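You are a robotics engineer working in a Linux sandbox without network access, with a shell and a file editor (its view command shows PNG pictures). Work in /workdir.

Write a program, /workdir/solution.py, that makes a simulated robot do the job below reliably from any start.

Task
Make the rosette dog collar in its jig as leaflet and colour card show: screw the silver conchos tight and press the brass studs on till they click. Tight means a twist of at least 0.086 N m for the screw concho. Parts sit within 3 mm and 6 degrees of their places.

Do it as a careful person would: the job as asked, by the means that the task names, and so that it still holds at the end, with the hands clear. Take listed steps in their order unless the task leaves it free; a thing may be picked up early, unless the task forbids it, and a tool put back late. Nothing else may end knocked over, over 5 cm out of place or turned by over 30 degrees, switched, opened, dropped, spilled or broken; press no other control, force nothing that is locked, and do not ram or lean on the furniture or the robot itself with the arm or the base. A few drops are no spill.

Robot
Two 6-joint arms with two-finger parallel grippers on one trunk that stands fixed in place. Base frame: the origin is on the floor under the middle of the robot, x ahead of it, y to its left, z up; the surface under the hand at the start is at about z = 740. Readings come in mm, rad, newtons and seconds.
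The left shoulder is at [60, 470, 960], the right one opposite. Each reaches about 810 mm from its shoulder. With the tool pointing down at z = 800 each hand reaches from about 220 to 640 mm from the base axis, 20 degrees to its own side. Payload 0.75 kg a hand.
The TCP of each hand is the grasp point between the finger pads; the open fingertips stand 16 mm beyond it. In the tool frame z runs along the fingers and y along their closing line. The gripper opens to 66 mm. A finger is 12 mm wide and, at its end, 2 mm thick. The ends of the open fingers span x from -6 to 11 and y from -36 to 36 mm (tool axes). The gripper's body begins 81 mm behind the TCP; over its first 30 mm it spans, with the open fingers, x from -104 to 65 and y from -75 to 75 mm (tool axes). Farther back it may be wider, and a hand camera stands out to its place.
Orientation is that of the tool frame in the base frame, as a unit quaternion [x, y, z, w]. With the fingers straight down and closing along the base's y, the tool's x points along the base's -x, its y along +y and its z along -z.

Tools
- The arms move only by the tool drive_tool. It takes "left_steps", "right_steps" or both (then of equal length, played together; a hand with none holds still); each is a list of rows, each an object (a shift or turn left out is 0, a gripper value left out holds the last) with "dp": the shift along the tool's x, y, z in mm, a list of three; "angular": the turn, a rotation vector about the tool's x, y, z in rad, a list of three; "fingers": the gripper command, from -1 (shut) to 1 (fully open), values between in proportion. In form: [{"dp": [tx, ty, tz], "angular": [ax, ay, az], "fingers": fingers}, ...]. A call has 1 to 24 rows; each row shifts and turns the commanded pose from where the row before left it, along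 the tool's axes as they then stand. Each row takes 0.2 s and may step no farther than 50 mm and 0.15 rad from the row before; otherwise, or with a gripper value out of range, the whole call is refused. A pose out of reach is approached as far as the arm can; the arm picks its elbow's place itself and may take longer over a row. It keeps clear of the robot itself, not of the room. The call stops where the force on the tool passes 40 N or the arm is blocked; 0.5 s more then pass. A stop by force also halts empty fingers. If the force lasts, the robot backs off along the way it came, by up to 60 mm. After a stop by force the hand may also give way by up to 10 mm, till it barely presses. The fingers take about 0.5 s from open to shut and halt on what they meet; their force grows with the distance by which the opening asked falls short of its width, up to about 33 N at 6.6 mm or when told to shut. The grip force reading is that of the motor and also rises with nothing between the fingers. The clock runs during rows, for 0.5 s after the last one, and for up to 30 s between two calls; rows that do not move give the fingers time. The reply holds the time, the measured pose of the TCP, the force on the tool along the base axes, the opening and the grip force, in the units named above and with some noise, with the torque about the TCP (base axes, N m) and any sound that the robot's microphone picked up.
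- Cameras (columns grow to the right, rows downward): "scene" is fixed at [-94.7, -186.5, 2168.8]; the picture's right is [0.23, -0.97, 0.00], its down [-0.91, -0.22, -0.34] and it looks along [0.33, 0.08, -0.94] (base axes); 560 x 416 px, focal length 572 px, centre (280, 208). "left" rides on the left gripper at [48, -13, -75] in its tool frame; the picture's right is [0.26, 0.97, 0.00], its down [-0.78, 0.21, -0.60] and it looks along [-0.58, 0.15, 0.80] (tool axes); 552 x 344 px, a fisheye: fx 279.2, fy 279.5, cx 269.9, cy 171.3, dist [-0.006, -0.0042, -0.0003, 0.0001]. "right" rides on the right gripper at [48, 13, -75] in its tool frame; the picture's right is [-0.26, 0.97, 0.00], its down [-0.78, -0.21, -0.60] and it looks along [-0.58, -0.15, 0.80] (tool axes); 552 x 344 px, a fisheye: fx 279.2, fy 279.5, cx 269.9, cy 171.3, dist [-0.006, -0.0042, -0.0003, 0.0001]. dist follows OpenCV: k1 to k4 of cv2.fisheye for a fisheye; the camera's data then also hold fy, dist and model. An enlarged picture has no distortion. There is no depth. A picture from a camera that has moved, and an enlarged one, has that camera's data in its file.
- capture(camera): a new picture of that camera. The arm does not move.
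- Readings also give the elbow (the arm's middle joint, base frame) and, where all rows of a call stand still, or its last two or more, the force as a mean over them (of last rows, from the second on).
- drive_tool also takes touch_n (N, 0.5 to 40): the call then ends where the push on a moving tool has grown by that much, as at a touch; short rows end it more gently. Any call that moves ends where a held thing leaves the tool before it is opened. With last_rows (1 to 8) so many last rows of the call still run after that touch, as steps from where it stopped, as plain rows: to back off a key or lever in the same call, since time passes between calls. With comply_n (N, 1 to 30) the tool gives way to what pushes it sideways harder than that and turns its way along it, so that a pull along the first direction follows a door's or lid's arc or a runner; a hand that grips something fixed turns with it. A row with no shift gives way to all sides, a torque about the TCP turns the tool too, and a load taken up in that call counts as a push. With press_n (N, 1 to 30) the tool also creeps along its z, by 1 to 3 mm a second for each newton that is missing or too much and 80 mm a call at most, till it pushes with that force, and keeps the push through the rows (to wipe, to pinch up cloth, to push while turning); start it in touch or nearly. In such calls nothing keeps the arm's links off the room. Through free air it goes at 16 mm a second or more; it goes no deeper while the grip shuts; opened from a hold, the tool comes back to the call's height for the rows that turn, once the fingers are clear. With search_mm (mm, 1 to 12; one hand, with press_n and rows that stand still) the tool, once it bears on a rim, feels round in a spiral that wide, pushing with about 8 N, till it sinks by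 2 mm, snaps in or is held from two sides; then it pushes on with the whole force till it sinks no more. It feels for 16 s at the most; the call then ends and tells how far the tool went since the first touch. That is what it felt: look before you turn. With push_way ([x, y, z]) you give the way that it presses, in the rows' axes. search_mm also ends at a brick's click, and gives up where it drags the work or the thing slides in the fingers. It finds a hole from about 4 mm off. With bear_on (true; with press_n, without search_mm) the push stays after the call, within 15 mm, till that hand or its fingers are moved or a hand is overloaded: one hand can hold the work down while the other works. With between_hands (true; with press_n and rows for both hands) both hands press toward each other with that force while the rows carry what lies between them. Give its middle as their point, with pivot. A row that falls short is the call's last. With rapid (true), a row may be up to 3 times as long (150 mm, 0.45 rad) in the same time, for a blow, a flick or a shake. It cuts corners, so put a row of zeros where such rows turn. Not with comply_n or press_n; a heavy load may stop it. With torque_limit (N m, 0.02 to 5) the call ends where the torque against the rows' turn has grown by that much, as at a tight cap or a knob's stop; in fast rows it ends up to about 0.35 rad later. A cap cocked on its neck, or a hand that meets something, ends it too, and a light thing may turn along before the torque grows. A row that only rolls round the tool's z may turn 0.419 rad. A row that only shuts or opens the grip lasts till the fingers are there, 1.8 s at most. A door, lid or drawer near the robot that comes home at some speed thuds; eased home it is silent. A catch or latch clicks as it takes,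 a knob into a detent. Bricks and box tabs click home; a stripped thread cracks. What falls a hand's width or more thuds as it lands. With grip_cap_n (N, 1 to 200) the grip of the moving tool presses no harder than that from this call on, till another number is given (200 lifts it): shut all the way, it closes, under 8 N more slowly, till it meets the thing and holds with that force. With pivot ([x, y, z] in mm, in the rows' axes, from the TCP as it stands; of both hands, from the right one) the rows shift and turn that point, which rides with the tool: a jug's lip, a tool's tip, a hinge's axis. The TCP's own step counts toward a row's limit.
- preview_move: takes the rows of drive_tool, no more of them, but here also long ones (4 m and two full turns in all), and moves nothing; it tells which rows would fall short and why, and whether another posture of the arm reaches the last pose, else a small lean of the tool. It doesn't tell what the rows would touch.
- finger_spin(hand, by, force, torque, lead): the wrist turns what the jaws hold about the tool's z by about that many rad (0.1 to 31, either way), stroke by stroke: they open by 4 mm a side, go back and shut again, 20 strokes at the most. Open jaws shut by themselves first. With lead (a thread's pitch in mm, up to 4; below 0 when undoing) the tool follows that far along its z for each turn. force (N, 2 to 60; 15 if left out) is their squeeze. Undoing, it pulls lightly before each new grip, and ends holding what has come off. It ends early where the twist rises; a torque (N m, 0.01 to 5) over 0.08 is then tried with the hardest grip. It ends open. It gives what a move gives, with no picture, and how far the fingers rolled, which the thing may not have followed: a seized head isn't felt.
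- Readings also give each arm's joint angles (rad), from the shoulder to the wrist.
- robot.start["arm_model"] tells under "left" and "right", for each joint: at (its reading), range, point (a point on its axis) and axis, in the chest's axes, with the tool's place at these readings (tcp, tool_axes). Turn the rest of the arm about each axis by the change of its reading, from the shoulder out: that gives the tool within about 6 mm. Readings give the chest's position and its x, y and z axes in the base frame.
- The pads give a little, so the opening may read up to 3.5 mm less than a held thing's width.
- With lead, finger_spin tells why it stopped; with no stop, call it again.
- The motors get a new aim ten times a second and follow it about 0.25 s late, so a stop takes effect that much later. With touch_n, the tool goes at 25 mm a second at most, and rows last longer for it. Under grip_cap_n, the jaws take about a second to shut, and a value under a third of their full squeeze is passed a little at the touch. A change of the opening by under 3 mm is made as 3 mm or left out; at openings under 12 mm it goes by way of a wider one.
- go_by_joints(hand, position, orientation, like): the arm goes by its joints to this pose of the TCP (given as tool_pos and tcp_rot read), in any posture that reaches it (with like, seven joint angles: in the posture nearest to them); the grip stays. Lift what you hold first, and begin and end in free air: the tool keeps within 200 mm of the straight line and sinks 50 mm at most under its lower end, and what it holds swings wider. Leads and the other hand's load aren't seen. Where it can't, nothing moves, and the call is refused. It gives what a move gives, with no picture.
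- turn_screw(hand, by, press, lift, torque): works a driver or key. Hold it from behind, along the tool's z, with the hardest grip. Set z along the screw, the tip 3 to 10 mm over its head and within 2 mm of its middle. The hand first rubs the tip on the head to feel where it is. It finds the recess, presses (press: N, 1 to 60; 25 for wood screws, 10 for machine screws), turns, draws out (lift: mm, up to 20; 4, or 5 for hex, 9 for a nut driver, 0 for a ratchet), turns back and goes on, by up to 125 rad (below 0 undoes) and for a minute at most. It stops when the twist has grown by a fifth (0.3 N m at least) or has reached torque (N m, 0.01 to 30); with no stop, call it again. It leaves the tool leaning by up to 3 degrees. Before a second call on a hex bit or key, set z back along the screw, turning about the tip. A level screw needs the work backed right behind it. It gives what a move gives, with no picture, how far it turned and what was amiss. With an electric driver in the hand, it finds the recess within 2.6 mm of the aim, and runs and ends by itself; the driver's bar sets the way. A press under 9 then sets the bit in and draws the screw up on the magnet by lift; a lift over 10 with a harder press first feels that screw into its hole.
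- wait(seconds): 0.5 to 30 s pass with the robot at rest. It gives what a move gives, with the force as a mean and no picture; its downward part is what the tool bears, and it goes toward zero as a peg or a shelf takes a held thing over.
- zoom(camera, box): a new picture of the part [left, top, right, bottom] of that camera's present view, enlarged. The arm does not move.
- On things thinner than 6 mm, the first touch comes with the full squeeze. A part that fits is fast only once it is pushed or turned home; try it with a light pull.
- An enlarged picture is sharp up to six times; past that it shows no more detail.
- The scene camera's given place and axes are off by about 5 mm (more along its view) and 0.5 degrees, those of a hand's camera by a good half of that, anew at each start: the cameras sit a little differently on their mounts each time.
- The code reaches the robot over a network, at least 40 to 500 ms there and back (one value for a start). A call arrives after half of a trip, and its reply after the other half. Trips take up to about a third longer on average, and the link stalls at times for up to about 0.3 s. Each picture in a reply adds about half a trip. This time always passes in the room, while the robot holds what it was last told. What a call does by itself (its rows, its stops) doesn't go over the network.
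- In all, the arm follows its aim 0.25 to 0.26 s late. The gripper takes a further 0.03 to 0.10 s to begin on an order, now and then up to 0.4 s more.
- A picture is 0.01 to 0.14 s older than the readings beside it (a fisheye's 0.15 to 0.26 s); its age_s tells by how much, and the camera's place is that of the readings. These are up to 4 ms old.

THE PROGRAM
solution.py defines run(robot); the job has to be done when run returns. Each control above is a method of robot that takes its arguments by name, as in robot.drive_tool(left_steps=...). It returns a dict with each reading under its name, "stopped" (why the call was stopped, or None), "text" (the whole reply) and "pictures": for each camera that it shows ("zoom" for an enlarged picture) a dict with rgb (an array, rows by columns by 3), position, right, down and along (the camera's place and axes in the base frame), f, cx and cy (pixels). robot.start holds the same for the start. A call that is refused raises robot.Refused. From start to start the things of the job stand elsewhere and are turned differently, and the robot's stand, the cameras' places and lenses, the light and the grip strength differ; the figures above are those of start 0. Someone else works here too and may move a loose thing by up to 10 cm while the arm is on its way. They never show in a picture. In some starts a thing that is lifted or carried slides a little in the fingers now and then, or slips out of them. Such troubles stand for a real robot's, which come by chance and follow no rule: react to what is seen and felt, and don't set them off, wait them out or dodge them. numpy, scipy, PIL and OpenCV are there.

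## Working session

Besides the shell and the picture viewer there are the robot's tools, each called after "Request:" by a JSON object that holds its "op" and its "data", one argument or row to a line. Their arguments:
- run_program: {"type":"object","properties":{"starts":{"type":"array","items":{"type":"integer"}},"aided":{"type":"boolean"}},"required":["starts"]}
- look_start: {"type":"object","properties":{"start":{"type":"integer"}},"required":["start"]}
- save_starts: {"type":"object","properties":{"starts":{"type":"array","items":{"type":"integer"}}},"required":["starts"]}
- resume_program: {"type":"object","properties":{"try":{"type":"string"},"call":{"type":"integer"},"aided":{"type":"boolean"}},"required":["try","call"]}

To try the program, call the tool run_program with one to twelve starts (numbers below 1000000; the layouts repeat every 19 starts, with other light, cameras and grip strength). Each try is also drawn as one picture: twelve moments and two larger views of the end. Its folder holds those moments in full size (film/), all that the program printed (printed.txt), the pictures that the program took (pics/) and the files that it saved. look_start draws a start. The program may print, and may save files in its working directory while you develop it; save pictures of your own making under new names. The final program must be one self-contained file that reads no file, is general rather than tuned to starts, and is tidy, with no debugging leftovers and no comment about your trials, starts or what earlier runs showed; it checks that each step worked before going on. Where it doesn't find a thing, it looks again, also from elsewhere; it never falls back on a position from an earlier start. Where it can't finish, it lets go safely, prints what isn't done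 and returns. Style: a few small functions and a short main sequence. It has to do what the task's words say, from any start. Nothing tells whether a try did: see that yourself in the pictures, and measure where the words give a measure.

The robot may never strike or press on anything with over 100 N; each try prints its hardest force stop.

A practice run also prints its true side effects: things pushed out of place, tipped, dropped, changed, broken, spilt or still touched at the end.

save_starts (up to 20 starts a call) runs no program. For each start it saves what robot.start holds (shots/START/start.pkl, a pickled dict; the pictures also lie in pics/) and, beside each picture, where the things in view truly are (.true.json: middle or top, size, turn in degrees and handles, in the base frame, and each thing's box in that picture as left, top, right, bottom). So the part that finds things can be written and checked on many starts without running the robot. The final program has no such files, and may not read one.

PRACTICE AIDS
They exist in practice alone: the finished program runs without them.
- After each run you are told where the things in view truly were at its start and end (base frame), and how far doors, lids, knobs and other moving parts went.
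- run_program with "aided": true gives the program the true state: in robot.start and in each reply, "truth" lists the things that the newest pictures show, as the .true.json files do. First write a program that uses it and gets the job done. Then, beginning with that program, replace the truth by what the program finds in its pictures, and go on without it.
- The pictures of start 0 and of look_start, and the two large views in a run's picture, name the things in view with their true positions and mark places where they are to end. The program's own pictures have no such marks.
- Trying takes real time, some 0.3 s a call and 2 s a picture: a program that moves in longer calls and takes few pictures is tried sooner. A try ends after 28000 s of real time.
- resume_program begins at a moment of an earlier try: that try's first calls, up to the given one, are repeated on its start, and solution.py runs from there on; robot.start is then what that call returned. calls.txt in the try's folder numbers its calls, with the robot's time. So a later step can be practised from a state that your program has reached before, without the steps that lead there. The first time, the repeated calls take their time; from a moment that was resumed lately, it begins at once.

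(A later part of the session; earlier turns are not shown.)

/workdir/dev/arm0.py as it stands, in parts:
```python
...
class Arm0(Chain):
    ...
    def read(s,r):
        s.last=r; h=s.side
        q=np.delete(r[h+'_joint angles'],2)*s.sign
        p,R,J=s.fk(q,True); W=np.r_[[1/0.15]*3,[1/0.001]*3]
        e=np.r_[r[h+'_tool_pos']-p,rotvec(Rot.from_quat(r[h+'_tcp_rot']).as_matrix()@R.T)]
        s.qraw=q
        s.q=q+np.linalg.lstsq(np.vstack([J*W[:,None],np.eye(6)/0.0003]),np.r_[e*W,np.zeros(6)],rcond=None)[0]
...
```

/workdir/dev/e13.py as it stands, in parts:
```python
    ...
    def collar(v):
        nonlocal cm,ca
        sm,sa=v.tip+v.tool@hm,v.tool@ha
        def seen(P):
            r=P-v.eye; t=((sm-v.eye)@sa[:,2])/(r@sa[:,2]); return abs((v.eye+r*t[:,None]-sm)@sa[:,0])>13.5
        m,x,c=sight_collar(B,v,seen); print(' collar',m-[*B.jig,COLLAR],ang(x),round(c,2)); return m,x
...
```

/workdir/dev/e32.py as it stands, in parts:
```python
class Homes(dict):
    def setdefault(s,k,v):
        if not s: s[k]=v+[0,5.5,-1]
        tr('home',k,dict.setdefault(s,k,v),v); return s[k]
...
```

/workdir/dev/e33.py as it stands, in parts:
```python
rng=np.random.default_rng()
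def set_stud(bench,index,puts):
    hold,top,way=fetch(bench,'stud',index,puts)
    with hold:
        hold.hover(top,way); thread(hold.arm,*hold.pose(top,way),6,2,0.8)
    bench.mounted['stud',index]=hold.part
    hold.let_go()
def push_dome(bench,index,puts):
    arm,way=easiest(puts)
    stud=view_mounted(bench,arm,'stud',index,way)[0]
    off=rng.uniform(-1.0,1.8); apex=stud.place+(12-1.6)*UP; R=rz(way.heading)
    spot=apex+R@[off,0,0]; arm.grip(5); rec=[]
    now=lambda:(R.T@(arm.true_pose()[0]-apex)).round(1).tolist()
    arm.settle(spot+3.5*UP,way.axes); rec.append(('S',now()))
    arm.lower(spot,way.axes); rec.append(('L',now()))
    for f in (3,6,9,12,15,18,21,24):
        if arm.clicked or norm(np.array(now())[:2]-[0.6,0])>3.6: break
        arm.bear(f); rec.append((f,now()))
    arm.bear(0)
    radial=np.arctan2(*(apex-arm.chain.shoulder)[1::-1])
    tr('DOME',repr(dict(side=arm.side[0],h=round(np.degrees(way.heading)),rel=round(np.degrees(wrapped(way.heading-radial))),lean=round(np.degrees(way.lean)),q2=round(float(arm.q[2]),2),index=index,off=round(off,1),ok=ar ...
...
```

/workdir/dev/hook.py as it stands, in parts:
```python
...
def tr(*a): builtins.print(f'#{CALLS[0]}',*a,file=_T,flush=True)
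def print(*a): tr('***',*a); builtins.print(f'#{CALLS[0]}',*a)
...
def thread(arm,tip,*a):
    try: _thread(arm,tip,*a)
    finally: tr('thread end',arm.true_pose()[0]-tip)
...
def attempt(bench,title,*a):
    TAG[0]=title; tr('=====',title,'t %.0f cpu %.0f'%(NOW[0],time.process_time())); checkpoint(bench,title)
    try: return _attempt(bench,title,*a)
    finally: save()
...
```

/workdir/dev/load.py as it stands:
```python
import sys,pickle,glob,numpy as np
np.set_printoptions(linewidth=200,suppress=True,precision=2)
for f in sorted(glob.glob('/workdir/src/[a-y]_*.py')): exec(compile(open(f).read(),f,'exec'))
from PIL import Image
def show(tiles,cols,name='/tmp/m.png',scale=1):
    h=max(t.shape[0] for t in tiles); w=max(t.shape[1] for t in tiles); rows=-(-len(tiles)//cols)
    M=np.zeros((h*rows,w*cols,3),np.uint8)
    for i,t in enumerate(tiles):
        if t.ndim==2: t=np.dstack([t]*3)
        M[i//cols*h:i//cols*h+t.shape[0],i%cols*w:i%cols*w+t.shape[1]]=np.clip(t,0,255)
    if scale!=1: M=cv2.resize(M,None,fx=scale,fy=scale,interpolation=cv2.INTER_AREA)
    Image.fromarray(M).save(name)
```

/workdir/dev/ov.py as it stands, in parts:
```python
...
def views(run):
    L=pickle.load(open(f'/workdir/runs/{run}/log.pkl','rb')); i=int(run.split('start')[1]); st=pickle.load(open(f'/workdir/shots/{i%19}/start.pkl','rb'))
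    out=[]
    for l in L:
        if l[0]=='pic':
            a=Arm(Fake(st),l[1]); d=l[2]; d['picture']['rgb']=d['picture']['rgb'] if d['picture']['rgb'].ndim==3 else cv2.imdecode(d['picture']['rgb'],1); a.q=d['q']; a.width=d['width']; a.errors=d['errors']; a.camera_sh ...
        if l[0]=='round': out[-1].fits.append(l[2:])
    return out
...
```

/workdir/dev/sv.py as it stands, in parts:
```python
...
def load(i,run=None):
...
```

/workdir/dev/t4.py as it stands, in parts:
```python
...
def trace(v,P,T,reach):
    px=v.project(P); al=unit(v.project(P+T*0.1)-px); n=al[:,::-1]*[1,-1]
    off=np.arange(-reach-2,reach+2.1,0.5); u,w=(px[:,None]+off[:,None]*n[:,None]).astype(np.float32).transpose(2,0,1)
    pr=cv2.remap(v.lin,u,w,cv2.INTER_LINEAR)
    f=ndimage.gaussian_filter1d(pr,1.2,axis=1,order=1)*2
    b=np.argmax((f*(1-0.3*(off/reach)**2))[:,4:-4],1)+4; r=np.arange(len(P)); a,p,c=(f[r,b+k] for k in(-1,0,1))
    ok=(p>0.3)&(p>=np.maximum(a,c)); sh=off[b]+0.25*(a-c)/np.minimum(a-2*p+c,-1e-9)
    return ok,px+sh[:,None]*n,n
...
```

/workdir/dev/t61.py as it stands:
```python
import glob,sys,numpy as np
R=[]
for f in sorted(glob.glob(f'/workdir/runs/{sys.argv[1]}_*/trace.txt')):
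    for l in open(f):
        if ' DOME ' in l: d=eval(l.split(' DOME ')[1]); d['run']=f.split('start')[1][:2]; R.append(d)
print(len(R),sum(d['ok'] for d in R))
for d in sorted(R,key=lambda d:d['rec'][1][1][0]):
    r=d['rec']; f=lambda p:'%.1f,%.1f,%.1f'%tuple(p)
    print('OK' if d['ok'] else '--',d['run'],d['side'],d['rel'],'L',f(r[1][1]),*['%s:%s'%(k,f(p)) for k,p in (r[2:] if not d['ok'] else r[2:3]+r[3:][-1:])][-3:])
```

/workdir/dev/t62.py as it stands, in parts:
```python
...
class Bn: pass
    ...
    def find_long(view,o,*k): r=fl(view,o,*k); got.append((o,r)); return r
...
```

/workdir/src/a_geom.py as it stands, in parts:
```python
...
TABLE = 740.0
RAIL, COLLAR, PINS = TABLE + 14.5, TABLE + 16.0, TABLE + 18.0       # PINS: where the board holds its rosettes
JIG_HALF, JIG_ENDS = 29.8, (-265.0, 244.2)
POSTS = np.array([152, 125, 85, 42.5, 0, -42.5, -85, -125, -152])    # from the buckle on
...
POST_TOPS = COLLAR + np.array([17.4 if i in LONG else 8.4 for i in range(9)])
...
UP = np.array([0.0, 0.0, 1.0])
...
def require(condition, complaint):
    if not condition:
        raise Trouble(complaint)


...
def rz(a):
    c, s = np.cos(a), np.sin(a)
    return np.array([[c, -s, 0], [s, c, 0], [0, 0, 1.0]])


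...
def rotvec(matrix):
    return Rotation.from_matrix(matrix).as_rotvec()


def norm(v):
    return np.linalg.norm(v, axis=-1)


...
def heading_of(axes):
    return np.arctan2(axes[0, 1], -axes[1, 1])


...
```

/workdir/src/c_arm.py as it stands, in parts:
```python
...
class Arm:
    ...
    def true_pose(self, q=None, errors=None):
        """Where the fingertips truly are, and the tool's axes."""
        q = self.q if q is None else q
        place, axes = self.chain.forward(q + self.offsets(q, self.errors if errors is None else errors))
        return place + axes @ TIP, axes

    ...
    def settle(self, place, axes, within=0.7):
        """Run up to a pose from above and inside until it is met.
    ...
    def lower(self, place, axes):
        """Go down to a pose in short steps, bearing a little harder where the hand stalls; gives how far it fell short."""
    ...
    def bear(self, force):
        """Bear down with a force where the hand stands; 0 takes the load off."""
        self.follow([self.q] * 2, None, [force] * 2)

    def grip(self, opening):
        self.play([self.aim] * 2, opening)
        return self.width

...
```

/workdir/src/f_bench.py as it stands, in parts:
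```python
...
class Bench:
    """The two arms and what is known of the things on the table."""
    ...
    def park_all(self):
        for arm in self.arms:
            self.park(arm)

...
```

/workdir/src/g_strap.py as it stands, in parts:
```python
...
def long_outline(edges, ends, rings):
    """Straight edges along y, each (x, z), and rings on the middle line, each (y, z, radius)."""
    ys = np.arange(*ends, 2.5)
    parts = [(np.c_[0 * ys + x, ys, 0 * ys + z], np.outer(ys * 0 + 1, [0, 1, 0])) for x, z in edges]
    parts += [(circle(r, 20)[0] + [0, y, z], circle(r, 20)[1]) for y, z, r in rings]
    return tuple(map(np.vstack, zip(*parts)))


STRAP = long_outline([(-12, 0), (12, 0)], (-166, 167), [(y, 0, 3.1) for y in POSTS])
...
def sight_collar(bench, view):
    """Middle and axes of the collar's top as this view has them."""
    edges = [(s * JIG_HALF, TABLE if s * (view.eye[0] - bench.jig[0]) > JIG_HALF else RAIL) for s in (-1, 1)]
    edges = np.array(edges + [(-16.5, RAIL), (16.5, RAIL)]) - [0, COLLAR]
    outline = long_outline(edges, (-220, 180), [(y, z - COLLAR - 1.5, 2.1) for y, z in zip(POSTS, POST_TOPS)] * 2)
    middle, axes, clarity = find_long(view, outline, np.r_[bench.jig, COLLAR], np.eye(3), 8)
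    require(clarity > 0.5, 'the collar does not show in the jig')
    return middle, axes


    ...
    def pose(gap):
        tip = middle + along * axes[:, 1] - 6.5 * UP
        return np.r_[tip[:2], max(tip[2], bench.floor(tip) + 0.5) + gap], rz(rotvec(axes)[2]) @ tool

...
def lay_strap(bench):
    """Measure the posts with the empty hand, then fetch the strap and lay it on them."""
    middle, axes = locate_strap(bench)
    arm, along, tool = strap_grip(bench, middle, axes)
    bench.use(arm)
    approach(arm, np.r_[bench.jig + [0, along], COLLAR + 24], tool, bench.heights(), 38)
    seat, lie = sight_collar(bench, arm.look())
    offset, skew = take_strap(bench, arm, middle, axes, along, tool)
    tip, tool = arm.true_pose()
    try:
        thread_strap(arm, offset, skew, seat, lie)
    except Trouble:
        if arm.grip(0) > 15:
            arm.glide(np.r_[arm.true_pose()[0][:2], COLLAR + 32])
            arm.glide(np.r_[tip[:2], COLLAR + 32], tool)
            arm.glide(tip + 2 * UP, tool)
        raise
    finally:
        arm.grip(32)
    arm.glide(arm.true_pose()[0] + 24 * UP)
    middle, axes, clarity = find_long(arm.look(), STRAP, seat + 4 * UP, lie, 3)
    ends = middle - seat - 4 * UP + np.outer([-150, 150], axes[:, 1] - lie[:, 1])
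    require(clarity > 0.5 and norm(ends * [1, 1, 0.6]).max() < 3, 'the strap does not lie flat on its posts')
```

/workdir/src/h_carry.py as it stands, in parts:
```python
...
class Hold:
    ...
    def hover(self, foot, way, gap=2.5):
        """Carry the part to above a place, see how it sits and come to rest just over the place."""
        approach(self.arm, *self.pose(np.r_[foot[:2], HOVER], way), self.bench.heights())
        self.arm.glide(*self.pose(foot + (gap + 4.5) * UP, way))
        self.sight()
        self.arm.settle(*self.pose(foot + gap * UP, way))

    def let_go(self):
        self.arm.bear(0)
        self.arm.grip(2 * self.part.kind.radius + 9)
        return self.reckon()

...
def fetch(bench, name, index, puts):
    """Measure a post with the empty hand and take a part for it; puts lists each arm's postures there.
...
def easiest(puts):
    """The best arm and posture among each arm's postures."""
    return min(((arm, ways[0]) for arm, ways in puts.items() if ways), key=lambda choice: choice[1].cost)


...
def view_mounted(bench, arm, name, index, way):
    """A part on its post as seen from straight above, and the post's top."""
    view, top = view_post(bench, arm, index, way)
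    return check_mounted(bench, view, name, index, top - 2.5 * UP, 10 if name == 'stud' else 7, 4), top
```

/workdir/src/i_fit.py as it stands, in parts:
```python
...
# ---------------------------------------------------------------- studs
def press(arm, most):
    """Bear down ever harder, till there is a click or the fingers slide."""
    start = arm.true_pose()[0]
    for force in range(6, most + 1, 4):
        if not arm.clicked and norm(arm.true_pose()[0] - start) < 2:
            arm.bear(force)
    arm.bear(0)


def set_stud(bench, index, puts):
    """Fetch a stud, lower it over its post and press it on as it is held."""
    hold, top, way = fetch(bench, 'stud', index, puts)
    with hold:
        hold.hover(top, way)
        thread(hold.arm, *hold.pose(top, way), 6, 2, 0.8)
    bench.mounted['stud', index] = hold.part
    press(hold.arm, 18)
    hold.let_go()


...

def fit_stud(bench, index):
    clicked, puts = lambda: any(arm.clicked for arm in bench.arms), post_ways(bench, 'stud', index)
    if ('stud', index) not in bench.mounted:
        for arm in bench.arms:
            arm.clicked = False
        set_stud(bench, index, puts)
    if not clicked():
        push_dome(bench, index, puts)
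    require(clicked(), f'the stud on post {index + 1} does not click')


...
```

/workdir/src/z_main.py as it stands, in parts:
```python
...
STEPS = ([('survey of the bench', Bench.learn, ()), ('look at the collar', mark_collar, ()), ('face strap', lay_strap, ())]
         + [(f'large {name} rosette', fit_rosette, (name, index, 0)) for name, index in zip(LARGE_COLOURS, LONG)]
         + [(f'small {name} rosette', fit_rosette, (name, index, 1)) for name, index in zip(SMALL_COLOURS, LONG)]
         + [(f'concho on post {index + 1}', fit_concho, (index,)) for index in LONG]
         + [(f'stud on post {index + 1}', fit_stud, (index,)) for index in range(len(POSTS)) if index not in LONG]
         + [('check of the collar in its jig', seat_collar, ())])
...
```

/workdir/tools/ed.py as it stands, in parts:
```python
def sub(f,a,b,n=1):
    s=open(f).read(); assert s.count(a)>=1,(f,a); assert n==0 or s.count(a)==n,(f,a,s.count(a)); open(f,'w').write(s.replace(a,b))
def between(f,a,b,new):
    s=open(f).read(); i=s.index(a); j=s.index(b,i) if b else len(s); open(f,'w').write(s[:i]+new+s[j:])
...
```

```bash
cd /workdir && python3 dev/t61.py 054 | cut -c1-110 | awk 'NR==1 || NR>8' | head -70; cat tools/ed.py; cat tools/build.sh
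```

```text
83 48
-- 71 l 29 L -0.6,-0.4,0.7 3:-1.8,0.5,-0.4 6:-2.4,0.9,-1.1 9:-6.2,0.8,-4.0
-- 97 l 34 L -0.6,0.2,0.1 3:-0.7,0.5,-0.4 6:-1.2,1.1,-0.9 9:-2.8,1.4,-2.0
-- 90 r 26 L -0.5,0.1,0.7 9:-2.3,0.3,-0.8 12:-2.6,0.3,-1.4 15:-3.8,0.5,-2.0
OK 90 r 52 L -0.5,-0.3,0.5 3:-0.4,-0.2,0.0 12:-0.3,-0.1,-1.4
OK 90 l -58 L -0.4,0.3,0.5 3:-0.3,0.2,0.3 18:-2.0,0.9,-1.9
-- 90 r 26 L -0.4,0.7,0.5 3:-1.3,0.5,-0.3 6:-3.0,0.6,-0.9
-- 97 r 22 L -0.4,0.1,0.6 3:-0.4,0.1,0.6 6:-1.9,0.9,-0.3 9:-2.9,1.0,-0.8
-- 90 r -46 L -0.3,0.1,0.3 6:-1.1,-0.5,-1.1 9:-1.9,-0.8,-1.6 12:-4.7,-0.4,-3.5
OK 92 r 61 L -0.3,0.2,0.5 3:-0.1,0.4,0.1 24:-3.1,-0.2,-3.0
OK 95 r -58 L -0.3,0.3,0.6 3:-0.2,0.2,0.2 18:-0.9,0.3,-2.3
OK 88 r 27 L -0.2,0.1,-0.0 3:-0.8,-0.1,-0.4 12:-1.5,0.3,-2.0
-- 90 r 26 L -0.2,-0.1,0.2 9:-1.6,0.6,-0.9 12:-2.0,0.3,-1.4 15:-4.4,0.4,-2.8
-- 95 l -39 L -0.2,-0.5,0.5 15:-2.1,-1.4,-1.0 18:-2.3,-1.5,-0.9 21:-3.3,-1.8,-1.1
-- 97 l 34 L -0.2,-0.0,0.6 6:-1.2,0.4,-0.4 9:-2.9,0.8,-1.4 12:-3.3,1.0,-1.7
OK 90 l -53 L -0.1,1.0,0.7 3:-0.1,1.0,0.3 18:-1.8,0.0,-1.2
OK 88 l 13 L -0.0,-0.2,1.4 3:-0.0,1.1,1.0 12:-1.3,2.5,-0.0
-- 90 r 26 L -0.0,0.4,0.6 12:-1.7,0.7,-1.3 15:-2.6,0.5,-1.6 18:-5.1,0.2,-2.7
-- 90 r -46 L 0.0,0.8,0.5 9:-1.8,-0.4,-1.0 12:-2.3,-0.5,-1.4 15:-6.6,-0.1,-4.7
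-- 90 r 26 L 0.1,-0.5,-0.1 12:-1.8,-0.1,-1.7 15:-2.3,-0.2,-1.9 18:-3.1,-0.0,-2.3
-- 95 l 20 L 0.1,-0.3,0.4 12:-1.7,0.7,-0.9 15:-2.6,1.0,-1.4 18:-5.0,1.2,-2.6
-- 95 r 62 L 0.1,-1.0,0.5 3:-0.9,0.8,-5.2 6:-1.3,1.2,-6.8 9:-4.7,2.6,-9.6
OK 97 l 19 L 0.1,-0.2,0.3 3:-0.0,0.1,-0.3 18:-7.0,0.8,-5.5
OK 97 r 11 L 0.1,0.0,0.5 3:-0.1,0.2,0.3 9:-1.1,0.8,-0.9
-- 90 r 47 L 0.2,0.2,0.6 3:1.9,4.1,0.1
-- 94 r -38 L 0.2,-0.5,0.4 6:-1.0,-1.9,-1.4 9:-1.5,-2.0,-2.0 12:-3.9,-2.2,-2.8
OK 97 r 22 L 0.2,-0.3,1.2 3:0.3,-0.3,1.2 18:-4.0,1.1,-1.2
OK 64 r 56 L 0.3,-0.3,1.3 3:0.7,-0.0,1.0 9:0.7,0.3,-0.7
OK 95 r 62 L 0.3,-0.3,0.4 3:-0.2,0.3,-0.2 15:-0.8,1.1,-2.2
OK 64 r 62 L 0.4,-0.5,1.1 3:0.4,-0.5,1.3 12:0.7,-0.0,-0.6
OK 88 l 43 L 0.4,0.4,0.6 3:0.3,0.5,0.5 9:-0.0,1.7,-0.4
-- 88 r 22 L 0.4,0.5,0.6 9:-0.7,0.1,-1.3 12:-2.0,0.5,-1.8 15:-3.6,0.4,-2.7
-- 97 l 44 L 0.4,-0.1,0.5 18:-1.7,2.1,-1.4 21:-1.8,2.4,-1.7 24:-1.9,2.6,-1.8
OK 71 l -53 L 0.6,-0.2,0.8 3:0.8,-0.2,0.4 9:0.3,0.1,-0.6
-- 64 l -25 L 0.7,0.2,0.7 6:-1.4,0.1,-1.1 9:-2.0,-0.0,-1.7 12:-6.0,0.4,-4.4
OK 90 r 26 L 0.7,-0.4,0.7 3:0.6,-0.3,0.4 9:-0.4,0.1,-1.1
OK 97 l 44 L 0.7,0.1,0.7 3:0.7,0.4,0.2 12:0.1,1.3,-1.5
OK 64 r -34 L 0.8,-0.2,0.3 3:1.0,-0.4,0.1 12:-0.1,-0.8,-1.0
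-- 90 r 52 L 0.8,-0.3,0.3 3:1.9,0.3,-0.2 6:2.2,1.3,-0.3 9:5.6,5.7,-3.5
OK 71 r 26 L 0.9,0.1,0.1 3:0.3,0.3,-0.5 12:-0.8,0.6,-1.9
OK 92 r -37 L 0.9,-0.3,0.5 3:0.8,-0.6,-0.4 9:0.2,-1.7,-1.9
OK 95 l -39 L 0.9,0.4,0.2 3:1.1,0.2,0.0 9:0.3,-0.3,-0.7
-- 97 l 34 L 0.9,-0.3,0.2 12:-0.8,1.6,-1.2 15:-1.4,2.0,-1.8 18:-2.4,2.1,-2.1
OK 71 r 47 L 1.0,-0.2,0.4 3:0.9,0.4,-0.2 12:0.6,0.9,-1.7
OK 92 l 70 L 1.1,-0.3,0.7 3:0.8,-0.3,0.3 12:1.1,-0.2,-1.1
OK 94 r -38 L 1.1,0.2,0.0 3:0.7,-0.2,-0.4 24:-11.6,-1.3,-9.6
-- 97 l 34 L 1.1,-0.1,0.8 9:-0.4,1.3,-1.1 12:-1.1,1.3,-1.7 15:-3.5,1.1,-2.3
OK 64 l -51 L 1.2,0.4,0.4 3:1.1,0.2,-0.2 12:1.2,-0.2,-1.7
OK 88 l 47 L 1.2,0.1,0.9 3:1.2,0.3,0.6 9:1.3,1.0,-0.4
-- 90 r 52 L 1.2,-0.3,0.7 6:1.9,0.8,-0.1 9:2.7,1.5,-0.3 12:6.5,7.6,-4.3
OK 95 r -37 L 1.2,0.1,0.7 3:0.7,0.0,0.6 12:-0.6,-0.7,-1.3
OK 97 r -27 L 1.2,-0.3,0.4 3:1.1,-0.3,0.4 12:0.4,-1.3,-0.5
OK 64 l -46 L 1.3,0.2,-0.5 3:1.4,0.2,-0.8 9:1.1,-0.4,-1.8
OK 71 r 52 L 1.3,-0.5,0.0 3:1.5,-0.1,-0.5 9:1.3,0.2,-1.7
OK 92 l 71 L 1.3,-0.5,0.5 3:1.7,-0.1,-0.3 12:1.6,0.0,-1.7
OK 94 r -60 L 1.4,0.8,0.5 3:1.5,0.7,0.5 12:0.9,0.4,-1.1
-- 97 l 34 L 1.4,0.0,0.7 18:-1.4,1.2,-1.7 21:-2.0,1.3,-2.0 24:-4.1,1.4,-3.3
OK 92 l 50 L 1.5,0.0,0.2 3:1.5,0.5,-0.3 12:1.4,1.5,-2.1
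OK 94 r -59 L 1.5,0.0,0.3 3:1.7,-0.2,-0.1 12:1.4,-0.3,-1.9
OK 97 l 34 L 1.5,0.5,0.8 3:0.9,0.8,-0.2 12:-0.9,1.2,-1.6
OK 90 r -46 L 1.6,-0.3,0.5 3:1.3,-0.8,0.0 12:0.3,-1.1,-1.3
OK 94 l 71 L 1.7,0.2,-0.3 3:1.7,0.2,-0.8 12:1.5,0.3,-2.7
OK 94 l 54 L 1.8,-0.3,0.5 3:1.6,-0.3,0.0 12:1.1,0.6,-2.2
OK 95 l 46 L 1.8,-0.2,0.6 3:2.1,-0.1,0.4 12:1.7,0.6,-0.9
-- 90 r 52 L 1.9,-0.0,0.8 3:3.4,1.8,-0.5 6:5.9,6.8,-3.5
OK 64 l -25 L 2.0,0.5,0.3 3:1.7,0.1,-0.3 6:0.8,-0.4,-1.4
-- 71 l 56 L 2.0,-0.2,0.6 3:3.0,1.0,-0.1 6:5.7,3.4,-2.0
-- 88 r 22 L 2.0,-0.0,0.7 3:2.5,1.0,-0.9 6:3.7,4.8,-2.2
OK 90 l 29 L 2.0,-0.2,0.5 3:2.0,0.3,0.0 9:1.1,1.4,-1.4
OK 71 l 29 L 2.1,0.1,0.7 3:2.1,0.5,0.2 9:1.4,1.2,-0.8
def sub(f,a,b,n=1):
    s=open(f).read(); assert s.count(a)>=1,(f,a); assert n==0 or s.count(a)==n,(f,a,s.count(a)); open(f,'w').write(s.replace(a,b))
def between(f,a,b,new):
    s=open(f).read(); i=s.index(a); j=s.index(b,i) if b else len(s); open(f,'w').write(s[:i]+new+s[j:])
A,B,C,D,E,F,G,H,I,Z=['/workdir/src/'+n+'.py' for n in 'a_geom b_view c_arm d_plan e_survey f_bench g_strap h_carry i_fit z_main'.split()]; K='/workdir/dev/hook.py'
#!/bin/bash
cd /workdir; cat src/[a-z]_*.py "$@" > solution.py; python3 -m py_compile solution.py
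```

```bash
cd /workdir && cat src/e_survey.py; grep -n "long\|\*\*\*\|=====" runs/054_start88/trace.txt | head -70 | cut -c1-130
```

```text
# ---------------------------------------------------------------- finding things
# rim: height of the visible edge; tint: against the table
Kind = namedtuple('Kind', 'radius rim height outline tint')
LARGE, SMALL = (18.3, 3.6, 4, petals(19)), (13.0, 3.6, 4, petals(13.5))
KINDS = {'teal': Kind(*LARGE, (-1.18, -0.10)), 'yellow': Kind(*SMALL, (0.41, -1.28)),
         'red': Kind(*LARGE, (1.59, -0.20)), 'white': Kind(*SMALL, (0.25, -0.27)),
         'purple': Kind(*LARGE, (0.76, 0.53)), 'orange': Kind(*SMALL, (1.01, -0.74)),
         'concho': Kind(9.15, 7.0, 11, rings((9.15, 8)), (0.21, -0.18)),
         'stud': Kind(7.0, 8.0, 12, rings((6.96, 8)), (0.40, -0.94))}
TINTS = np.float32([[1, 0], [-1, -1], [0, 1]])      # log red and log blue against log green


def table_tint(views, jig):
    """The table's colour as one camera sees it."""
    points = grid((jig[0] - 120, 0), (85, 450), 5, TABLE)
    tints = np.vstack([(v.sample(v.logs(), points) @ TINTS)[v.sees(points)] for v in views])
    warmth = tints[:, 0] - tints[:, 1]
    return np.median(tints[warmth < np.percentile(warmth, 60)], 0)


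def likeness(tints, tint):
    """How well tints agree with a part's: its hue counts, less so its depth."""
    way, size = unit(np.array(tint)), norm(tint)
    depth, stray = tints @ way / size, tints @ (way[::-1] * [1, -1])
    return np.clip(np.minimum(4 * depth - 1.8, 6 - 3 * depth), 0, 1) * np.exp(-(stray / (0.1 + 0.15 * size)) ** 2)


def find_parts(views, name, floor, middle, half):
    """Round things of a part's size and colour in a rectangle, as (score, place of the foot), best first."""
    kind, step = KINDS[name], 1.25
    points = grid(middle, half, step, floor + kind.rim)
    span = step * np.arange(-17, 18)
    spokes = span + 1j * span[:, None]
    ring = np.exp(-((abs(spokes) - kind.radius) / 0.8) ** 2)
    ring = ring / ring.sum() * np.exp(2j * np.angle(spokes))
    face = np.float32(abs(abs(spokes) - 0.6 * kind.radius) < 0.25 * kind.radius)
    total, weights = 0, 0.1
    for view in views:
        logs = view.sample(view.logs(0.5), points)
        field = edge_field(logs, 0.8, 1)
        roundness = cv2.filter2D(field[..., 0], -1, ring.real) + cv2.filter2D(field[..., 1], -1, ring.imag)
        colour = cv2.filter2D(likeness(logs @ TINTS - view.arm.table_tint, kind.tint), -1, face / face.sum())
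        seen = cv2.erode(np.uint8(view.sees(points)), np.ones((int(2 * kind.radius / step),) * 2))
        weight = seen * ((view.eye[2] - floor) / norm(points - view.eye)) ** 6
        total = total + weight * cv2.dilate(roundness.clip(0) ** 2 * colour, np.ones((5, 5)))
        weights = weights + weight
    score = cv2.GaussianBlur(total / weights, (0, 0), 1.5)
    rows, columns = np.nonzero((score > 0.05) & (score == cv2.dilate(score, np.ones((17, 17)))))
    return sorted(zip(score[rows, columns], points[rows, columns] - kind.rim * UP), key=lambda spot: -spot[0])


def find_post_top(view, shank):
    """How clearly the flat tip of a post shows, and its place: seen at a slant, it lies beyond the post's shank."""
    slant = (shank - view.eye) * [1, 1, 0] / (view.eye[2] - shank[2])
    points, along = rings((0.95, 0), (2.1, -1.5))
    clear = (points[:, 2] == 0) | (points @ slant > 0)
    middle, ways = shank + 7 * slant, np.array([7 * slant + 0.4 * unit(slant), 0.4 * np.cross(UP, unit(slant))])
    x, clarity = match(view, lambda x: middle + x @ ways + points[clear], along[clear], (0, 0), (1, 1), nodes=15)
    return clarity, middle + x @ ways


def find_post(view, guess, reach):
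    """How clearly a post shows from above, as a bright disc on a dark ground, and the place of its top."""
    points = grid(guess[:2], np.add(reach, 2.6), 0.1, guess[2] - 1.5)
    slopes = np.dstack(np.gradient(cv2.GaussianBlur(view.sample(view.logs(), points)[..., 0], (0, 0), 1.2)))
    slopes /= np.hypot(norm(slopes), 0.05)[..., None]
    span = 0.1 * np.arange(-26, 27)
    spokes = span[:, None] + 1j * span
    ring = np.exp(-((abs(spokes) - 2.1) / 0.15) ** 2)
    ring = -ring / ring.sum() * np.exp(1j * np.angle(spokes))
    score = (cv2.filter2D(slopes[..., 0], -1, ring.real) + cv2.filter2D(slopes[..., 1], -1, ring.imag))[26:-26, 26:-26]
    clarity, top = find_post_top(view, points[26:-26, 26:-26].reshape(-1, 3)[score.argmax()] + 1.5 * UP)
    return (score.max() + clarity) / 2, top


def find_band(view, guess):
    """How clearly the strap shows from above, as a stitched light band on the dark collar, and a place on its middle line."""
    light, seen = np.exp(view.logs()[..., 1]), 1 - view.hidden()
    band = np.interp(abs(np.linspace(-13.5, 13.5, 541)), [9.3, 9.6, 10, 10.3, 11.85, 12.15], [1, .3, .3, 1, 1, 0])
    fits = []
    for place in guess + np.outer(np.linspace(-7.5, 7.5, 51), unit(view.eye - guess)):
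        points = grid(place[:2], (25.5, 12), 0.05, place[2])[:, ::10]
        profile = np.average(view.sample(light, points), 1, view.sample(seen, points) + 1e-4)
        scores = cv2.matchTemplate(np.float32(profile), np.float32(band), cv2.TM_CCOEFF_NORMED)
        fits.append((scores.max(), place + [0.05 * scores.argmax() - 12, 0, 0]))
    return max(fits, key=lambda fit: fit[0])


def find_holes(view, z):
    """Places of the dark dots with a light, warm rim in a level plane."""
    points = grid(view.eye[:2], [1.2 * (view.eye[2] - z)] * 2, 1.0, z)
    logs = view.sample(view.logs(0.5), points)
    light = cv2.GaussianBlur(logs[..., 1], (0, 0), 1.0)
    spokes = [(int(round(6.5 * np.cos(a))), int(round(6.5 * np.sin(a)))) for a in np.arange(12) * np.pi / 6]
    depth = cv2.GaussianBlur(np.min([np.roll(light, s, (0, 1)) for s in spokes], 0) - light, (0, 0), 1.0)
    rim = cv2.blur(logs @ TINTS - np.float32(view.arm.table_tint), (13, 13))
    dots = (depth > 0.3) & (depth == cv2.dilate(depth, np.ones((9, 9)))) & view.sees(points)
    return points[dots & (rim[..., 1] < -0.3) & (rim[..., 0] < 0.75)]


def find_strap(views, z):
    """The strap by its row of holes, as (holes seen, middle, direction toward the buckle's side)."""
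    best = (0, None, None)
    for view in views:
        holes = find_holes(view, z)
        for a, b in itertools.permutations(holes, 2):
            if b[1] < a[1] or not 75 < norm(b - a) < 95:
                continue
            way = unit(b - a)
            for post in POSTS:
                misses = norm(a + np.outer(POSTS - post, way)[:, None] - holes).min(1)
                score = np.clip(1.5 - misses / 5, 0, 1).sum()
                if score > best[0]:
                    best = (score, a - post * way, way)
    return best


def bare_table(views, points):
    """Where the table's own colour shows."""
    votes = weights = 0
    for view in views:
        tints = view.sample(view.logs(), points) @ TINTS - view.arm.table_tint
        weight = view.sees(points, 1.5) * ((view.eye[2] - TABLE) / norm(points - view.eye)) ** 4
        votes = votes + weight * ((tints[..., 0] - tints[..., 1] < 0.17) & (norm(tints) < 0.35))
        weights = weights + weight
    return votes > 0.4 * weights + 0.02


def card_heights(bare, points, jig):
    """Heights of the leaflet and the colour card, which lean back from their feet."""
    x, y = np.moveaxis(points[..., :2] - jig, -1, 0)
    beyond = (x > JIG_HALF + 8) | ((x > -30) & ((y < JIG_ENDS[0] - 12) | (y > JIG_ENDS[1] + 120)))
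    covered = cv2.morphologyEx(np.uint8(beyond & ~bare), cv2.MORPH_OPEN, np.ones((17, 17)))
    covered = cv2.dilate(np.maximum.accumulate(covered, 0), np.ones((3, 3))) > 0
    foot = ndimage.minimum_filter1d(np.where(covered, x, 1e3).min(0), 41)
    return TABLE + covered * np.clip(10 + 1.7 * (x - foot), 0, 270)
1:#0 ===== survey of the bench t 0 cpu 0
2:#58 ===== face strap t 203 cpu 34
3:#63 long jig [591.97  59.55 754.04] d [ 7.62 -5.92 -1.96] [1.12 0.   0.  ] c 0.54
4:#67 long strap [489.05  72.11 748.33] d [-1.21 -2.71  4.33] [ 0.28 -0.06 -0.09] c 0.55
5:#67 *** face strap: the strap is not where it was
6:#87 long jig [591.82  60.94 754.98] d [ 7.46 -4.53 -1.02] [-0.32  0.    0.17] c 0.55
7:#91 long strap [489.44  74.63 753.87] d [ 3.04  1.03 -4.13] [ 0.37 -0.08  0.79] c 0.89
8:#93 long strap [490.32  74.09 754.07] d [ 0.87 -0.54  0.2 ] [ 0.17 -0.03 -0.03] c 0.90
12:#100 *** face strap: stopped in row 4 (left hand): the held thing left the tool; the commanded pose is now the measured one
13:#120 long jig [591.66  58.8  753.95] d [ 7.31 -6.66 -2.05] [ 0.54 -0.    0.07] c 0.54
14:#124 long strap [489.13  76.22 753.9 ] d [ 2.53  1.25 -4.1 ] [ 0.35 -0.08  1.36] c 0.89
15:#126 long strap [489.68  76.23 753.96] d [0.55 0.01 0.06] [ 0.16 -0.04 -0.04] c 0.89
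18:#132 long strap [488.7   75.98 789.89] d [-0.25 -0.12  0.36] [-1.05  0.23  0.16] c 0.79
19:#134 long strap [595.16  57.49 789.89] d [-1.73  0.75 -2.59] [ 0.92  0.   -0.01] c 0.76
20:#136 long strap [590.7   60.01 778.31] d [ 1.9  -0.5   2.68] [-0.18 -0.    0.06] c 0.72
32:#169 *** face strap: the part does not find its post
33:#189 long jig [591.82  59.08 753.89] d [ 7.47 -6.39 -2.11] [ 1.49  0.   -0.11] c 0.54
34:#193 long strap [488.12  76.32 754.04] d [ 3.77  0.62 -3.96] [ 0.22 -0.05  0.52] c 0.88
35:#195 long strap [489.06  75.89 754.31] d [ 0.93 -0.43  0.27] [ 0.1  -0.02  0.02] c 0.89
38:#204 long strap [489.65  76.05 789.23] d [0.09 0.26 0.45] [-0.98  0.21 -0.07] c 0.78
39:#206 long strap [593.86  56.36 789.32] d [-1.51  0.02 -3.17] [ 1.09 -0.   -0.03] c 0.70
40:#208 long strap [591.68  60.23 777.36] d [ 1.75 -0.31  2.51] [-0.18  0.    0.03] c 0.73
46:#224 long strap [591.95  61.16 755.03] d [ 0.12  2.08 -2.86] [-1.31  0.    0.12] c 0.78
47:#224 *** face strap: the strap does not lie flat on its posts
48:#244 long jig [591.19  72.6  754.13] d [ 6.84  7.13 -1.87] [0.19 0.   0.23] c 0.49
49:#244 *** face strap: the collar does not show in the jig
50:#297 *** face strap: the strap is not to be seen
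51:#312 long jig [591.3   72.4  753.89] d [ 6.94  6.93 -2.11] [0.28 0.   0.16] c 0.48
52:#312 *** face strap: the collar does not show in the jig
53:#330 long jig [590.88  61.59 752.97] d [ 6.53 -3.88 -3.03] [0.08 0.   0.26] c 0.58
54:#333 long strap [589.21  63.21 754.62] d [ 6.6  -4.56 -3.38] [0.31 0.   0.21] c 0.76
55:#335 long strap [590.78  62.8  755.25] d [ 1.56 -0.41  0.63] [-0.   -0.   -0.02] c 0.83
58:#344 long strap [592.03  62.56 784.65] d [0.99 0.82 0.6 ] [-0.24  0.    0.1 ] c 0.71
59:#346 long strap [591.29  61.6  784.73] d [-0.01 -0.35 -0.  ] [-0.   -0.   -0.03] c 0.73
60:#348 long strap [590.27  62.3  777.27] d [0.24 0.14 0.13] [-0.  0.  0.] c 0.74
66:#360 long strap [590.85  61.24 755.77] d [-0.03 -0.35 -1.21] [ 0.  -0.  -0.1] c 0.84
67:#360 ===== stud on post 1 t 1095 cpu 80
89:#408 ===== stud on post 2 t 1200 cpu 86
115:#455 ===== stud on post 4 t 1291 cpu 91
142:#511 ===== stud on post 6 t 1421 cpu 96
171:#588 ===== stud on post 8 t 1604 cpu 105
172:#594 *** stud on post 8: the stud part is not where it was
195:#637 *** stud on post 8: the stud on post 8 does not click
204:#649 *** stud on post 8: the stud on post 8 does not click
216:#668 ===== stud on post 9 t 1764 cpu 114
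239:#715 *** t 1856 cpu 118
```

```bash
cd /workdir && cat dev/t59.py dev/t62.py dev/ov.py; ls runs | awk -F_ '{print $1}' | sort | uniq -c | tail -14; df -h /workdir | tail -1
```

```text
exec(open('/workdir/dev/ov.py').read().split("if __name__")[0])
import re,time,gzip
rng=np.random.default_rng(0)
vec=lambda s:np.array(s.split(),float)
class Bn: pass
for run in sys.argv[1:]:
    V=views(run); by={}
    for v in V: by.setdefault(v.call,v)
    T=open(f'/workdir/runs/{run}/trace.txt').read().splitlines()
    st=pickle.load(gzip.open(sorted(glob.glob(f'/workdir/runs/{run}/state*.pkl'),key=lambda p:int(p.split('state')[1][:-4]))[1])); jig=st['bench']['jig']
    out=[]
    l=[l for l in T if 'long jig' in l][0]; v=by[int(l.split()[0][1:])]; p=vec(re.findall(r'\[(.*?)\]',l)[0])
    for d in [(0,0),(8,7),(-8,7),(8,-7),(-8,-7)]:
        b=Bn(); b.jig=jig if d==(0,0) else p[:2]+d
        try: m,ax=sight_collar(b,v); out.append('%.1f'%norm((m-p)*[1,1,.5]))
        except Trouble: out.append('X')
    out.append('| strap')
    l=[l for l in T if 'long strap' in l][0]; v=by[int(l.split()[0][1:])]; p=vec(re.findall(r'\[(.*?)\]',l)[0])
    best=max((find_long(v,STRAP,p,rz(a),3) for a in np.radians(np.arange(-90,90,3))),key=lambda r:r[2]); ax=best[1]
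    for d in [(9,9),(-9,9),(9,-9),(-9,-9)]:
        m,a2,c=find_long(v,STRAP,best[0]+ax@[*d,2],ax@rz(0.015),11); out.append('%.1f/%.2f'%(norm((m-best[0])*[1,1,.5]),c))
    out.append('| stud'); w=0;n=0
    for k,v0 in enumerate(V):
        v=V[k-1] if v0.tag.startswith('rails') else v0
        if v0.tag.startswith('rails') and v0.fits and len(v0.fits[0][1][0])==72:
            g,o,yaw,(c,p)=v0.fits[0]
            for d in (-9,9):
                s=Part('stud',p+[1,d,0]); s.sight(v,10,4); s.sight(v,1,1.5); w=max(w,norm(s.place-p)); n+=1
    out.append('%d %.1f'%(n,w))
    if run.endswith('88'):
        for k,v in enumerate(V):
            if v.tag=='large red rosette' and not v.fisheye:
                foot=np.r_[jig,COLLAR+4]; c,p=find_band(v,foot); out.append('%.2f %s'%(c,p-foot)); break
    print(run,*out)
exec(open('/workdir/dev/ov.py').read().split("if __name__")[0])
import gzip
class Bn: pass
tiles=[]
for a in sys.argv[1:]:
    run,call=a.split(':'); v=[v for v in views(run) if v.call==int(call)][0]
    st=pickle.load(gzip.open(sorted(glob.glob(f'/workdir/runs/{run}/state*.pkl'),key=lambda p:int(p.split('state')[1][:-4]))[1])); b=Bn(); b.jig=st['bench']['jig']
    got=[]; fl=find_long
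    def find_long(view,o,*k): r=fl(view,o,*k); got.append((o,r)); return r
    try: sight_collar(b,v)
    except Trouble: pass
    find_long=fl; o,(m,ax,c)=got[0]; P=m+o[0]@ax.T
    im=cv2.resize(v.rgb,None,fx=1.45,fy=1.45,interpolation=cv2.INTER_CUBIC); tiles.append(im.copy())
    for u in v.project(P[v.sees(P,1.0)]): cv2.circle(im,tuple(int(round(k)) for k in (u+.5)*1.45-.5),0,(0,255,0),-1)
    tiles.append(im); print(a,b.jig,m,c,v.eye)
show(tiles,2)
# python3 dev/ov.py run calls|tag=..|post [size] : pictures with the fitted outlines drawn
exec(open('/workdir/dev/load.py').read())
class Fake:
    def __init__(s,start): s.start=start
def views(run):
    L=pickle.load(open(f'/workdir/runs/{run}/log.pkl','rb')); i=int(run.split('start')[1]); st=pickle.load(open(f'/workdir/shots/{i%19}/start.pkl','rb'))
    out=[]
    for l in L:
        if l[0]=='pic':
            a=Arm(Fake(st),l[1]); d=l[2]; d['picture']['rgb']=d['picture']['rgb'] if d['picture']['rgb'].ndim==3 else cv2.imdecode(d['picture']['rgb'],1); a.q=d['q']; a.width=d['width']; a.errors=d['errors']; a.camera_shift=d['shift']; a.table_tint=d.get('tint'); v=View(d['picture'],a); v.tag=d['tag']; v.call=d['call']; v.fits=[]; v.truth=d['truth']; out.append(v)
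        if l[0]=='round': out[-1].fits.append(l[2:])
    return out
def draw(v,size=400):
    im=v.rgb.copy()
    for g,o,yaw,(c,p) in v.fits:
        for u in v.project(p+o[0][::2]@rz(yaw or 0).T): cv2.circle(im,tuple(int(round(k)) for k in u),1 if not v.fisheye else 0,(0,255,0),-1)
    im=cv2.resize(im,None,fx=size/552,fy=size/552,interpolation=cv2.INTER_AREA)
    cv2.putText(im,f'{v.call} {v.tag} '+' '.join('%.2f'%f[3][0] for f in v.fits),(4,14),0,.5,(255,255,255),1); return im
if __name__=='__main__':
    tiles=[]; size=int(sys.argv[3]) if len(sys.argv)>3 else 400
    for run in sys.argv[1].split(','):
        for v in views(run):
            w=sys.argv[2]
            if (w=='post' and any(len(f[1][0])==144 and f[1][0][0,0]<1 for f in v.fits)) or (w.startswith('tag=') and v.tag in w[4:].split(',')) or str(v.call) in w.split(','): tiles.append(draw(v,size))
    print(len(tiles)); n=1640//size; show(tiles[:n*n],n)
      1 041
      1 042
      4 043
      6 044
      6 045
      8 046
      1 047
      1 048
     10 049
      1 050
      1 051
     12 052
     12 053
      8 054
/dev/vda        252G   13G   69G  16% /
```

```bash
cd /workdir && cat dev/load.py && cat > dev/t63.py <<'EOF'
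# cache the dry-run views of the collar with the pose that the laid strap had afterwards
exec(open('/workdir/dev/ov.py').read().split("if __name__")[0])
import re,gzip
vec=lambda s:np.array(s.split(),float)
out=[]
for d in sorted(glob.glob('/workdir/runs/05[234]_*')+glob.glob('/workdir/runs/049_*')):
    run=d.split('/')[-1]
    T=open(d+'/trace.txt').read().splitlines()
    J=[l for l in T if 'long jig' in l]; S=[l for l in T if 'long strap' in l]
    if not J: continue
    by={}
    for v in views(run): by.setdefault(v.call,v)
    st=pickle.load(gzip.open(sorted(glob.glob(d+'/state*.pkl'),key=lambda p:int(p.split('state')[1][:-4]))[1])); jig=st['bench']['jig']
    v=by[int(S[-1].split()[0][1:])]; p=vec(re.findall(r'\[(.*?)\]',S[-1])[0])
    m,ax,c=find_long(v,STRAP,p,np.eye(3),3); m,ax,c=find_long(v,STRAP,m,ax,1)
    out.append((run,jig,[by[int(l.split()[0][1:])] for l in J],v,m,ax,c))
    for w in out[-1][2]+[v]: w.arm.robot=None; w.arm.lens=None; w.arm.reply=None
pickle.dump(out,open('/tmp/collar.pkl','wb')); print(len(out))
EOF
time python3 dev/t63.py
```

```text
import sys,pickle,glob,numpy as np
np.set_printoptions(linewidth=200,suppress=True,precision=2)
for f in sorted(glob.glob('/workdir/src/[a-y]_*.py')): exec(compile(open(f).read(),f,'exec'))
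from PIL import Image
def show(tiles,cols,name='/tmp/m.png',scale=1):
    h=max(t.shape[0] for t in tiles); w=max(t.shape[1] for t in tiles); rows=-(-len(tiles)//cols)
    M=np.zeros((h*rows,w*cols,3),np.uint8)
    for i,t in enumerate(tiles):
        if t.ndim==2: t=np.dstack([t]*3)
        M[i//cols*h:i//cols*h+t.shape[0],i%cols*w:i%cols*w+t.shape[1]]=np.clip(t,0,255)
    if scale!=1: M=cv2.resize(M,None,fx=scale,fy=scale,interpolation=cv2.INTER_AREA)
    Image.fromarray(M).save(name)
42
real	1m15.161s
user	1m50.218s
sys	0m8.452s
```

```bash
cd /workdir && cat > dev/t64.py <<'EOF'
exec(open('/workdir/dev/ov.py').read().split("if __name__")[0])
D=pickle.load(open('/tmp/collar.pkl','rb'))
def outline(jig,view):
    edges = [(s * JIG_HALF, TABLE if s * (view.eye[0] - jig[0]) > JIG_HALF else RAIL) for s in (-1, 1)]
    edges = np.array(edges + [(-16.5, RAIL), (16.5, RAIL)]) - [0, COLLAR]
    return long_outline(edges, (-220, 180), [(y, z - COLLAR - 1.5, 2.1) for y, z in zip(POSTS, POST_TOPS)] * 2)
def A(jig,v): return find_long(v,outline(jig,v),np.r_[jig,COLLAR],np.eye(3),8)
def Bv(jig,v):
    m,ax,c=A(jig,v); return find_long(v,outline(jig,v),m,ax,3)
def C(jig,v):
    m,ax,c=A(jig,v); return find_long(v,outline(jig,v),m,rz(rotvec(ax)[2]),3)
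R={}
for name,f in (('A',A),('B',Bv),('C',C)):
    rows=[]
    for run,jig,Vs,v,m,ax,c in D:
        for w in Vs:
            if run=='054_start88' and w.call>230: continue
            s,l,k=f(jig,w); d=m-s-4*UP; t=np.degrees(rotvec(ax@l.T))
            ends=d+np.outer([-150,150],ax[:,1]-l[:,1]); rows.append([*d,t[0],t[2],k,norm(ends*[1,1,.6]).max()])
    rows=np.array(rows); print(name,'mean',rows.mean(0),'sd',rows.std(0),'max',abs(rows).max(0),'minc %.2f'%rows[:,5].min())
    print(np.sort(rows[:,6])[-6:])
EOF
time python3 dev/t64.py
```

```text
A mean [-0.17  0.03 -0.63  0.05 -0.02  0.72  1.51] sd [0.55 0.7  0.74 0.52 0.13 0.05 0.77] max [1.24 2.48 2.71 1.79 0.31 0.78 4.56] minc 0.54
[2.64 2.67 2.74 3.04 3.14 4.56]
B mean [-0.17  0.07 -0.61  0.09 -0.02  0.74  1.5 ] sd [0.56 0.65 0.79 0.49 0.14 0.03 0.73] max [1.24 2.6  2.67 1.39 0.31 0.78 4.24] minc 0.62
[2.33 2.43 2.65 2.87 3.31 4.24]
C mean [-0.17 -0.07 -0.61  0.16 -0.03  0.74  1.43] sd [0.56 0.55 0.72 0.41 0.13 0.02 0.63] max [1.25 1.35 2.62 1.11 0.31 0.77 3.33] minc 0.71
[2.24 2.45 2.53 2.71 2.76 3.33]
real	4m44.826s
user	6m23.309s
sys	0m49.693s
```

```bash
cd /workdir && cat > /tmp/a.py <<'EOF'
import glob,sys,numpy as np
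np.set_printoptions(precision=2,suppress=True)
R=[]
for f in sorted(glob.glob('/workdir/runs/054_*/trace.txt')):
    for l in open(f):
        if ' DOME ' in l: R.append(eval(l.split(' DOME ')[1]))
L=np.array([np.array(d['rec'][1][1])-[d['off'],0,0] for d in R]); print(L.mean(0),L.std(0),abs(L).max(0))
for d in R:
    if d['rec'][1][1][0]>2.05: print(d['ok'],d['rel'],d['rec'][1][1],d['rec'][-1])
# distance from the landing before the last press, for those that clicked
print(np.sort([np.linalg.norm(np.array(d['rec'][-2][1])-d['rec'][1][1]) for d in R if d['ok']]))
print(np.sort([d['rec'][-1][0] for d in R if d['ok']]))
EOF
python3 /tmp/a.py
```

```text
[ 0.32 -0.    0.47] [0.5  0.36 0.33] [1.5 1.  1.4]
False 56 [2.7, 0.2, 0.7] (6, [4.7, 1.7, -1.6])
False 61 [2.9, 0.2, 0.8] (6, [4.9, 2.0, -2.6])
False 28 [2.5, -0.2, -0.0] (9, [4.4, 5.1, -1.0])
True 29 [2.1, 0.1, 0.7] (9, [1.4, 1.2, -0.8])
False 47 [2.3, 0.5, 0.5] (3, [4.4, 6.0, -1.1])
True 22 [2.7, 0.1, 0.7] (12, [1.0, 2.3, -0.2])
False 26 [2.4, -0.0, 0.1] (6, [3.4, 3.8, -0.9])
True 20 [2.7, 0.7, 0.2] (12, [2.8, 2.3, -0.9])
[0.33 0.41 0.41 0.42 0.51 0.54 0.7  0.78 0.79 0.87 0.87 0.93 0.94 0.94
 0.99 1.01 1.02 1.03 1.12 1.12 1.14 1.27 1.3  1.33 1.36 1.36 1.42 1.43
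 1.44 1.45 1.54 1.64 1.85 2.05 2.07 2.09 2.12 2.27 2.27 2.42 2.51 2.53
 2.62 2.62 3.25 3.39 3.74 4.52]
[ 6  9  9  9  9  9  9  9  9  9  9  9  9 12 12 12 12 12 12 12 12 12 12 12
 12 12 12 12 12 12 12 12 12 12 12 12 12 15 15 15 18 18 18 18 18 21 24 24]
```

```bash
cd /workdir && cat > /tmp/e.py <<'EOF'
exec(open('/workdir/tools/ed.py').read())
between(I,'def press(arm, most):','def set_stud','''def press(arm, most, slack):
    """Bear down ever harder, till there is a click or the fingers slide; gives how far they went."""
    start, slide = arm.true_pose()[0], np.zeros(3)
    for force in range(6, most + 1, 4):
        if not arm.clicked and norm(slide) < slack:
            arm.bear(force)
            slide = arm.true_pose()[0] - start
    arm.bear(0)
    return slide


''')
sub(I,'press(hold.arm, 18)','press(hold.arm, 18, 2)')
between(I,'def push_dome','def fit_stud','''def touch_down(arm, spot, axes):
    """Set the fingertips down gently, and again where they miss their place."""
    aim = spot
    for _ in range(3):
        arm.settle(aim + 3.5 * UP, axes)
        arm.lower(aim, axes)
        miss = (arm.true_pose()[0] - spot) * [1, 1, 0]
        if norm(miss) < 0.8:
            return
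        aim = aim - 0.6 * miss


def push_dome(bench, index, puts):
    """Press on a stud that sits loose on its post, with the nearly shut fingers just past the top of its dome.

    Where they slide off, they are set down a little farther the other way, and at last in another posture."""
    arm, way = easiest(puts)
    ahead, past = rz(way.heading)[:, 0], 1.2
    for _ in range(4):
        stud = view_mounted(bench, arm, 'stud', index, way)[0]
        arm.grip(5)
        touch_down(arm, stud.place + (stud.kind.height - 1.6) * UP + past * ahead, way.axes)
        past -= 0.8 * np.sign(press(arm, 22, 3.3) @ ahead)
        if arm.clicked:
            return
    arm.barred.append(way.q)


''')
sub(G,'''    middle, axes, clarity = find_long(view, outline, np.r_[bench.jig, COLLAR], np.eye(3), 8)
    require(clarity > 0.5,''','''    middle, axes, _ = find_long(view, outline, np.r_[bench.jig, COLLAR], np.eye(3), 8)
    middle, axes, clarity = find_long(view, outline, middle, rz(rotvec(axes)[2]), 3)
    require(clarity > 0.5,''')
sub(G,'ends * [1, 1, 0.6]','ends * [1, 1, 0.45]')
EOF
python3 /tmp/e.py; cat > dev/e34.py <<'EOF'

def set_stud(bench,index,puts):
    hold,top,way=fetch(bench,'stud',index,puts)
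    with hold:
        hold.hover(top,way); thread(hold.arm,*hold.pose(top,way),6,2,0.8)
    bench.mounted['stud',index]=hold.part
    hold.let_go()
_td=touch_down
def touch_down(arm,spot,axes):
    _td(arm,spot,axes); tr('TOUCH',rz(heading_of(axes)).T@(arm.true_pose()[0]-spot))
_pr=press
def press(arm,*a):
    s=_pr(arm,*a); h=heading_of(arm.true_pose()[1]); tr('PRESS',arm.side[0],'%.0f'%np.degrees(h),arm.clicked,rz(h).T@s); return s
def main(robot):
    B=Bench(robot); left=[s for s in STEPS if s[0].startswith(('survey','face','stud'))]
    while left and attempt(B,*left[0]): left.pop(0)
    B.park_all()
EOF
tools/build.sh dev/hook.py dev/e34.py
```

```text
(no output)
```

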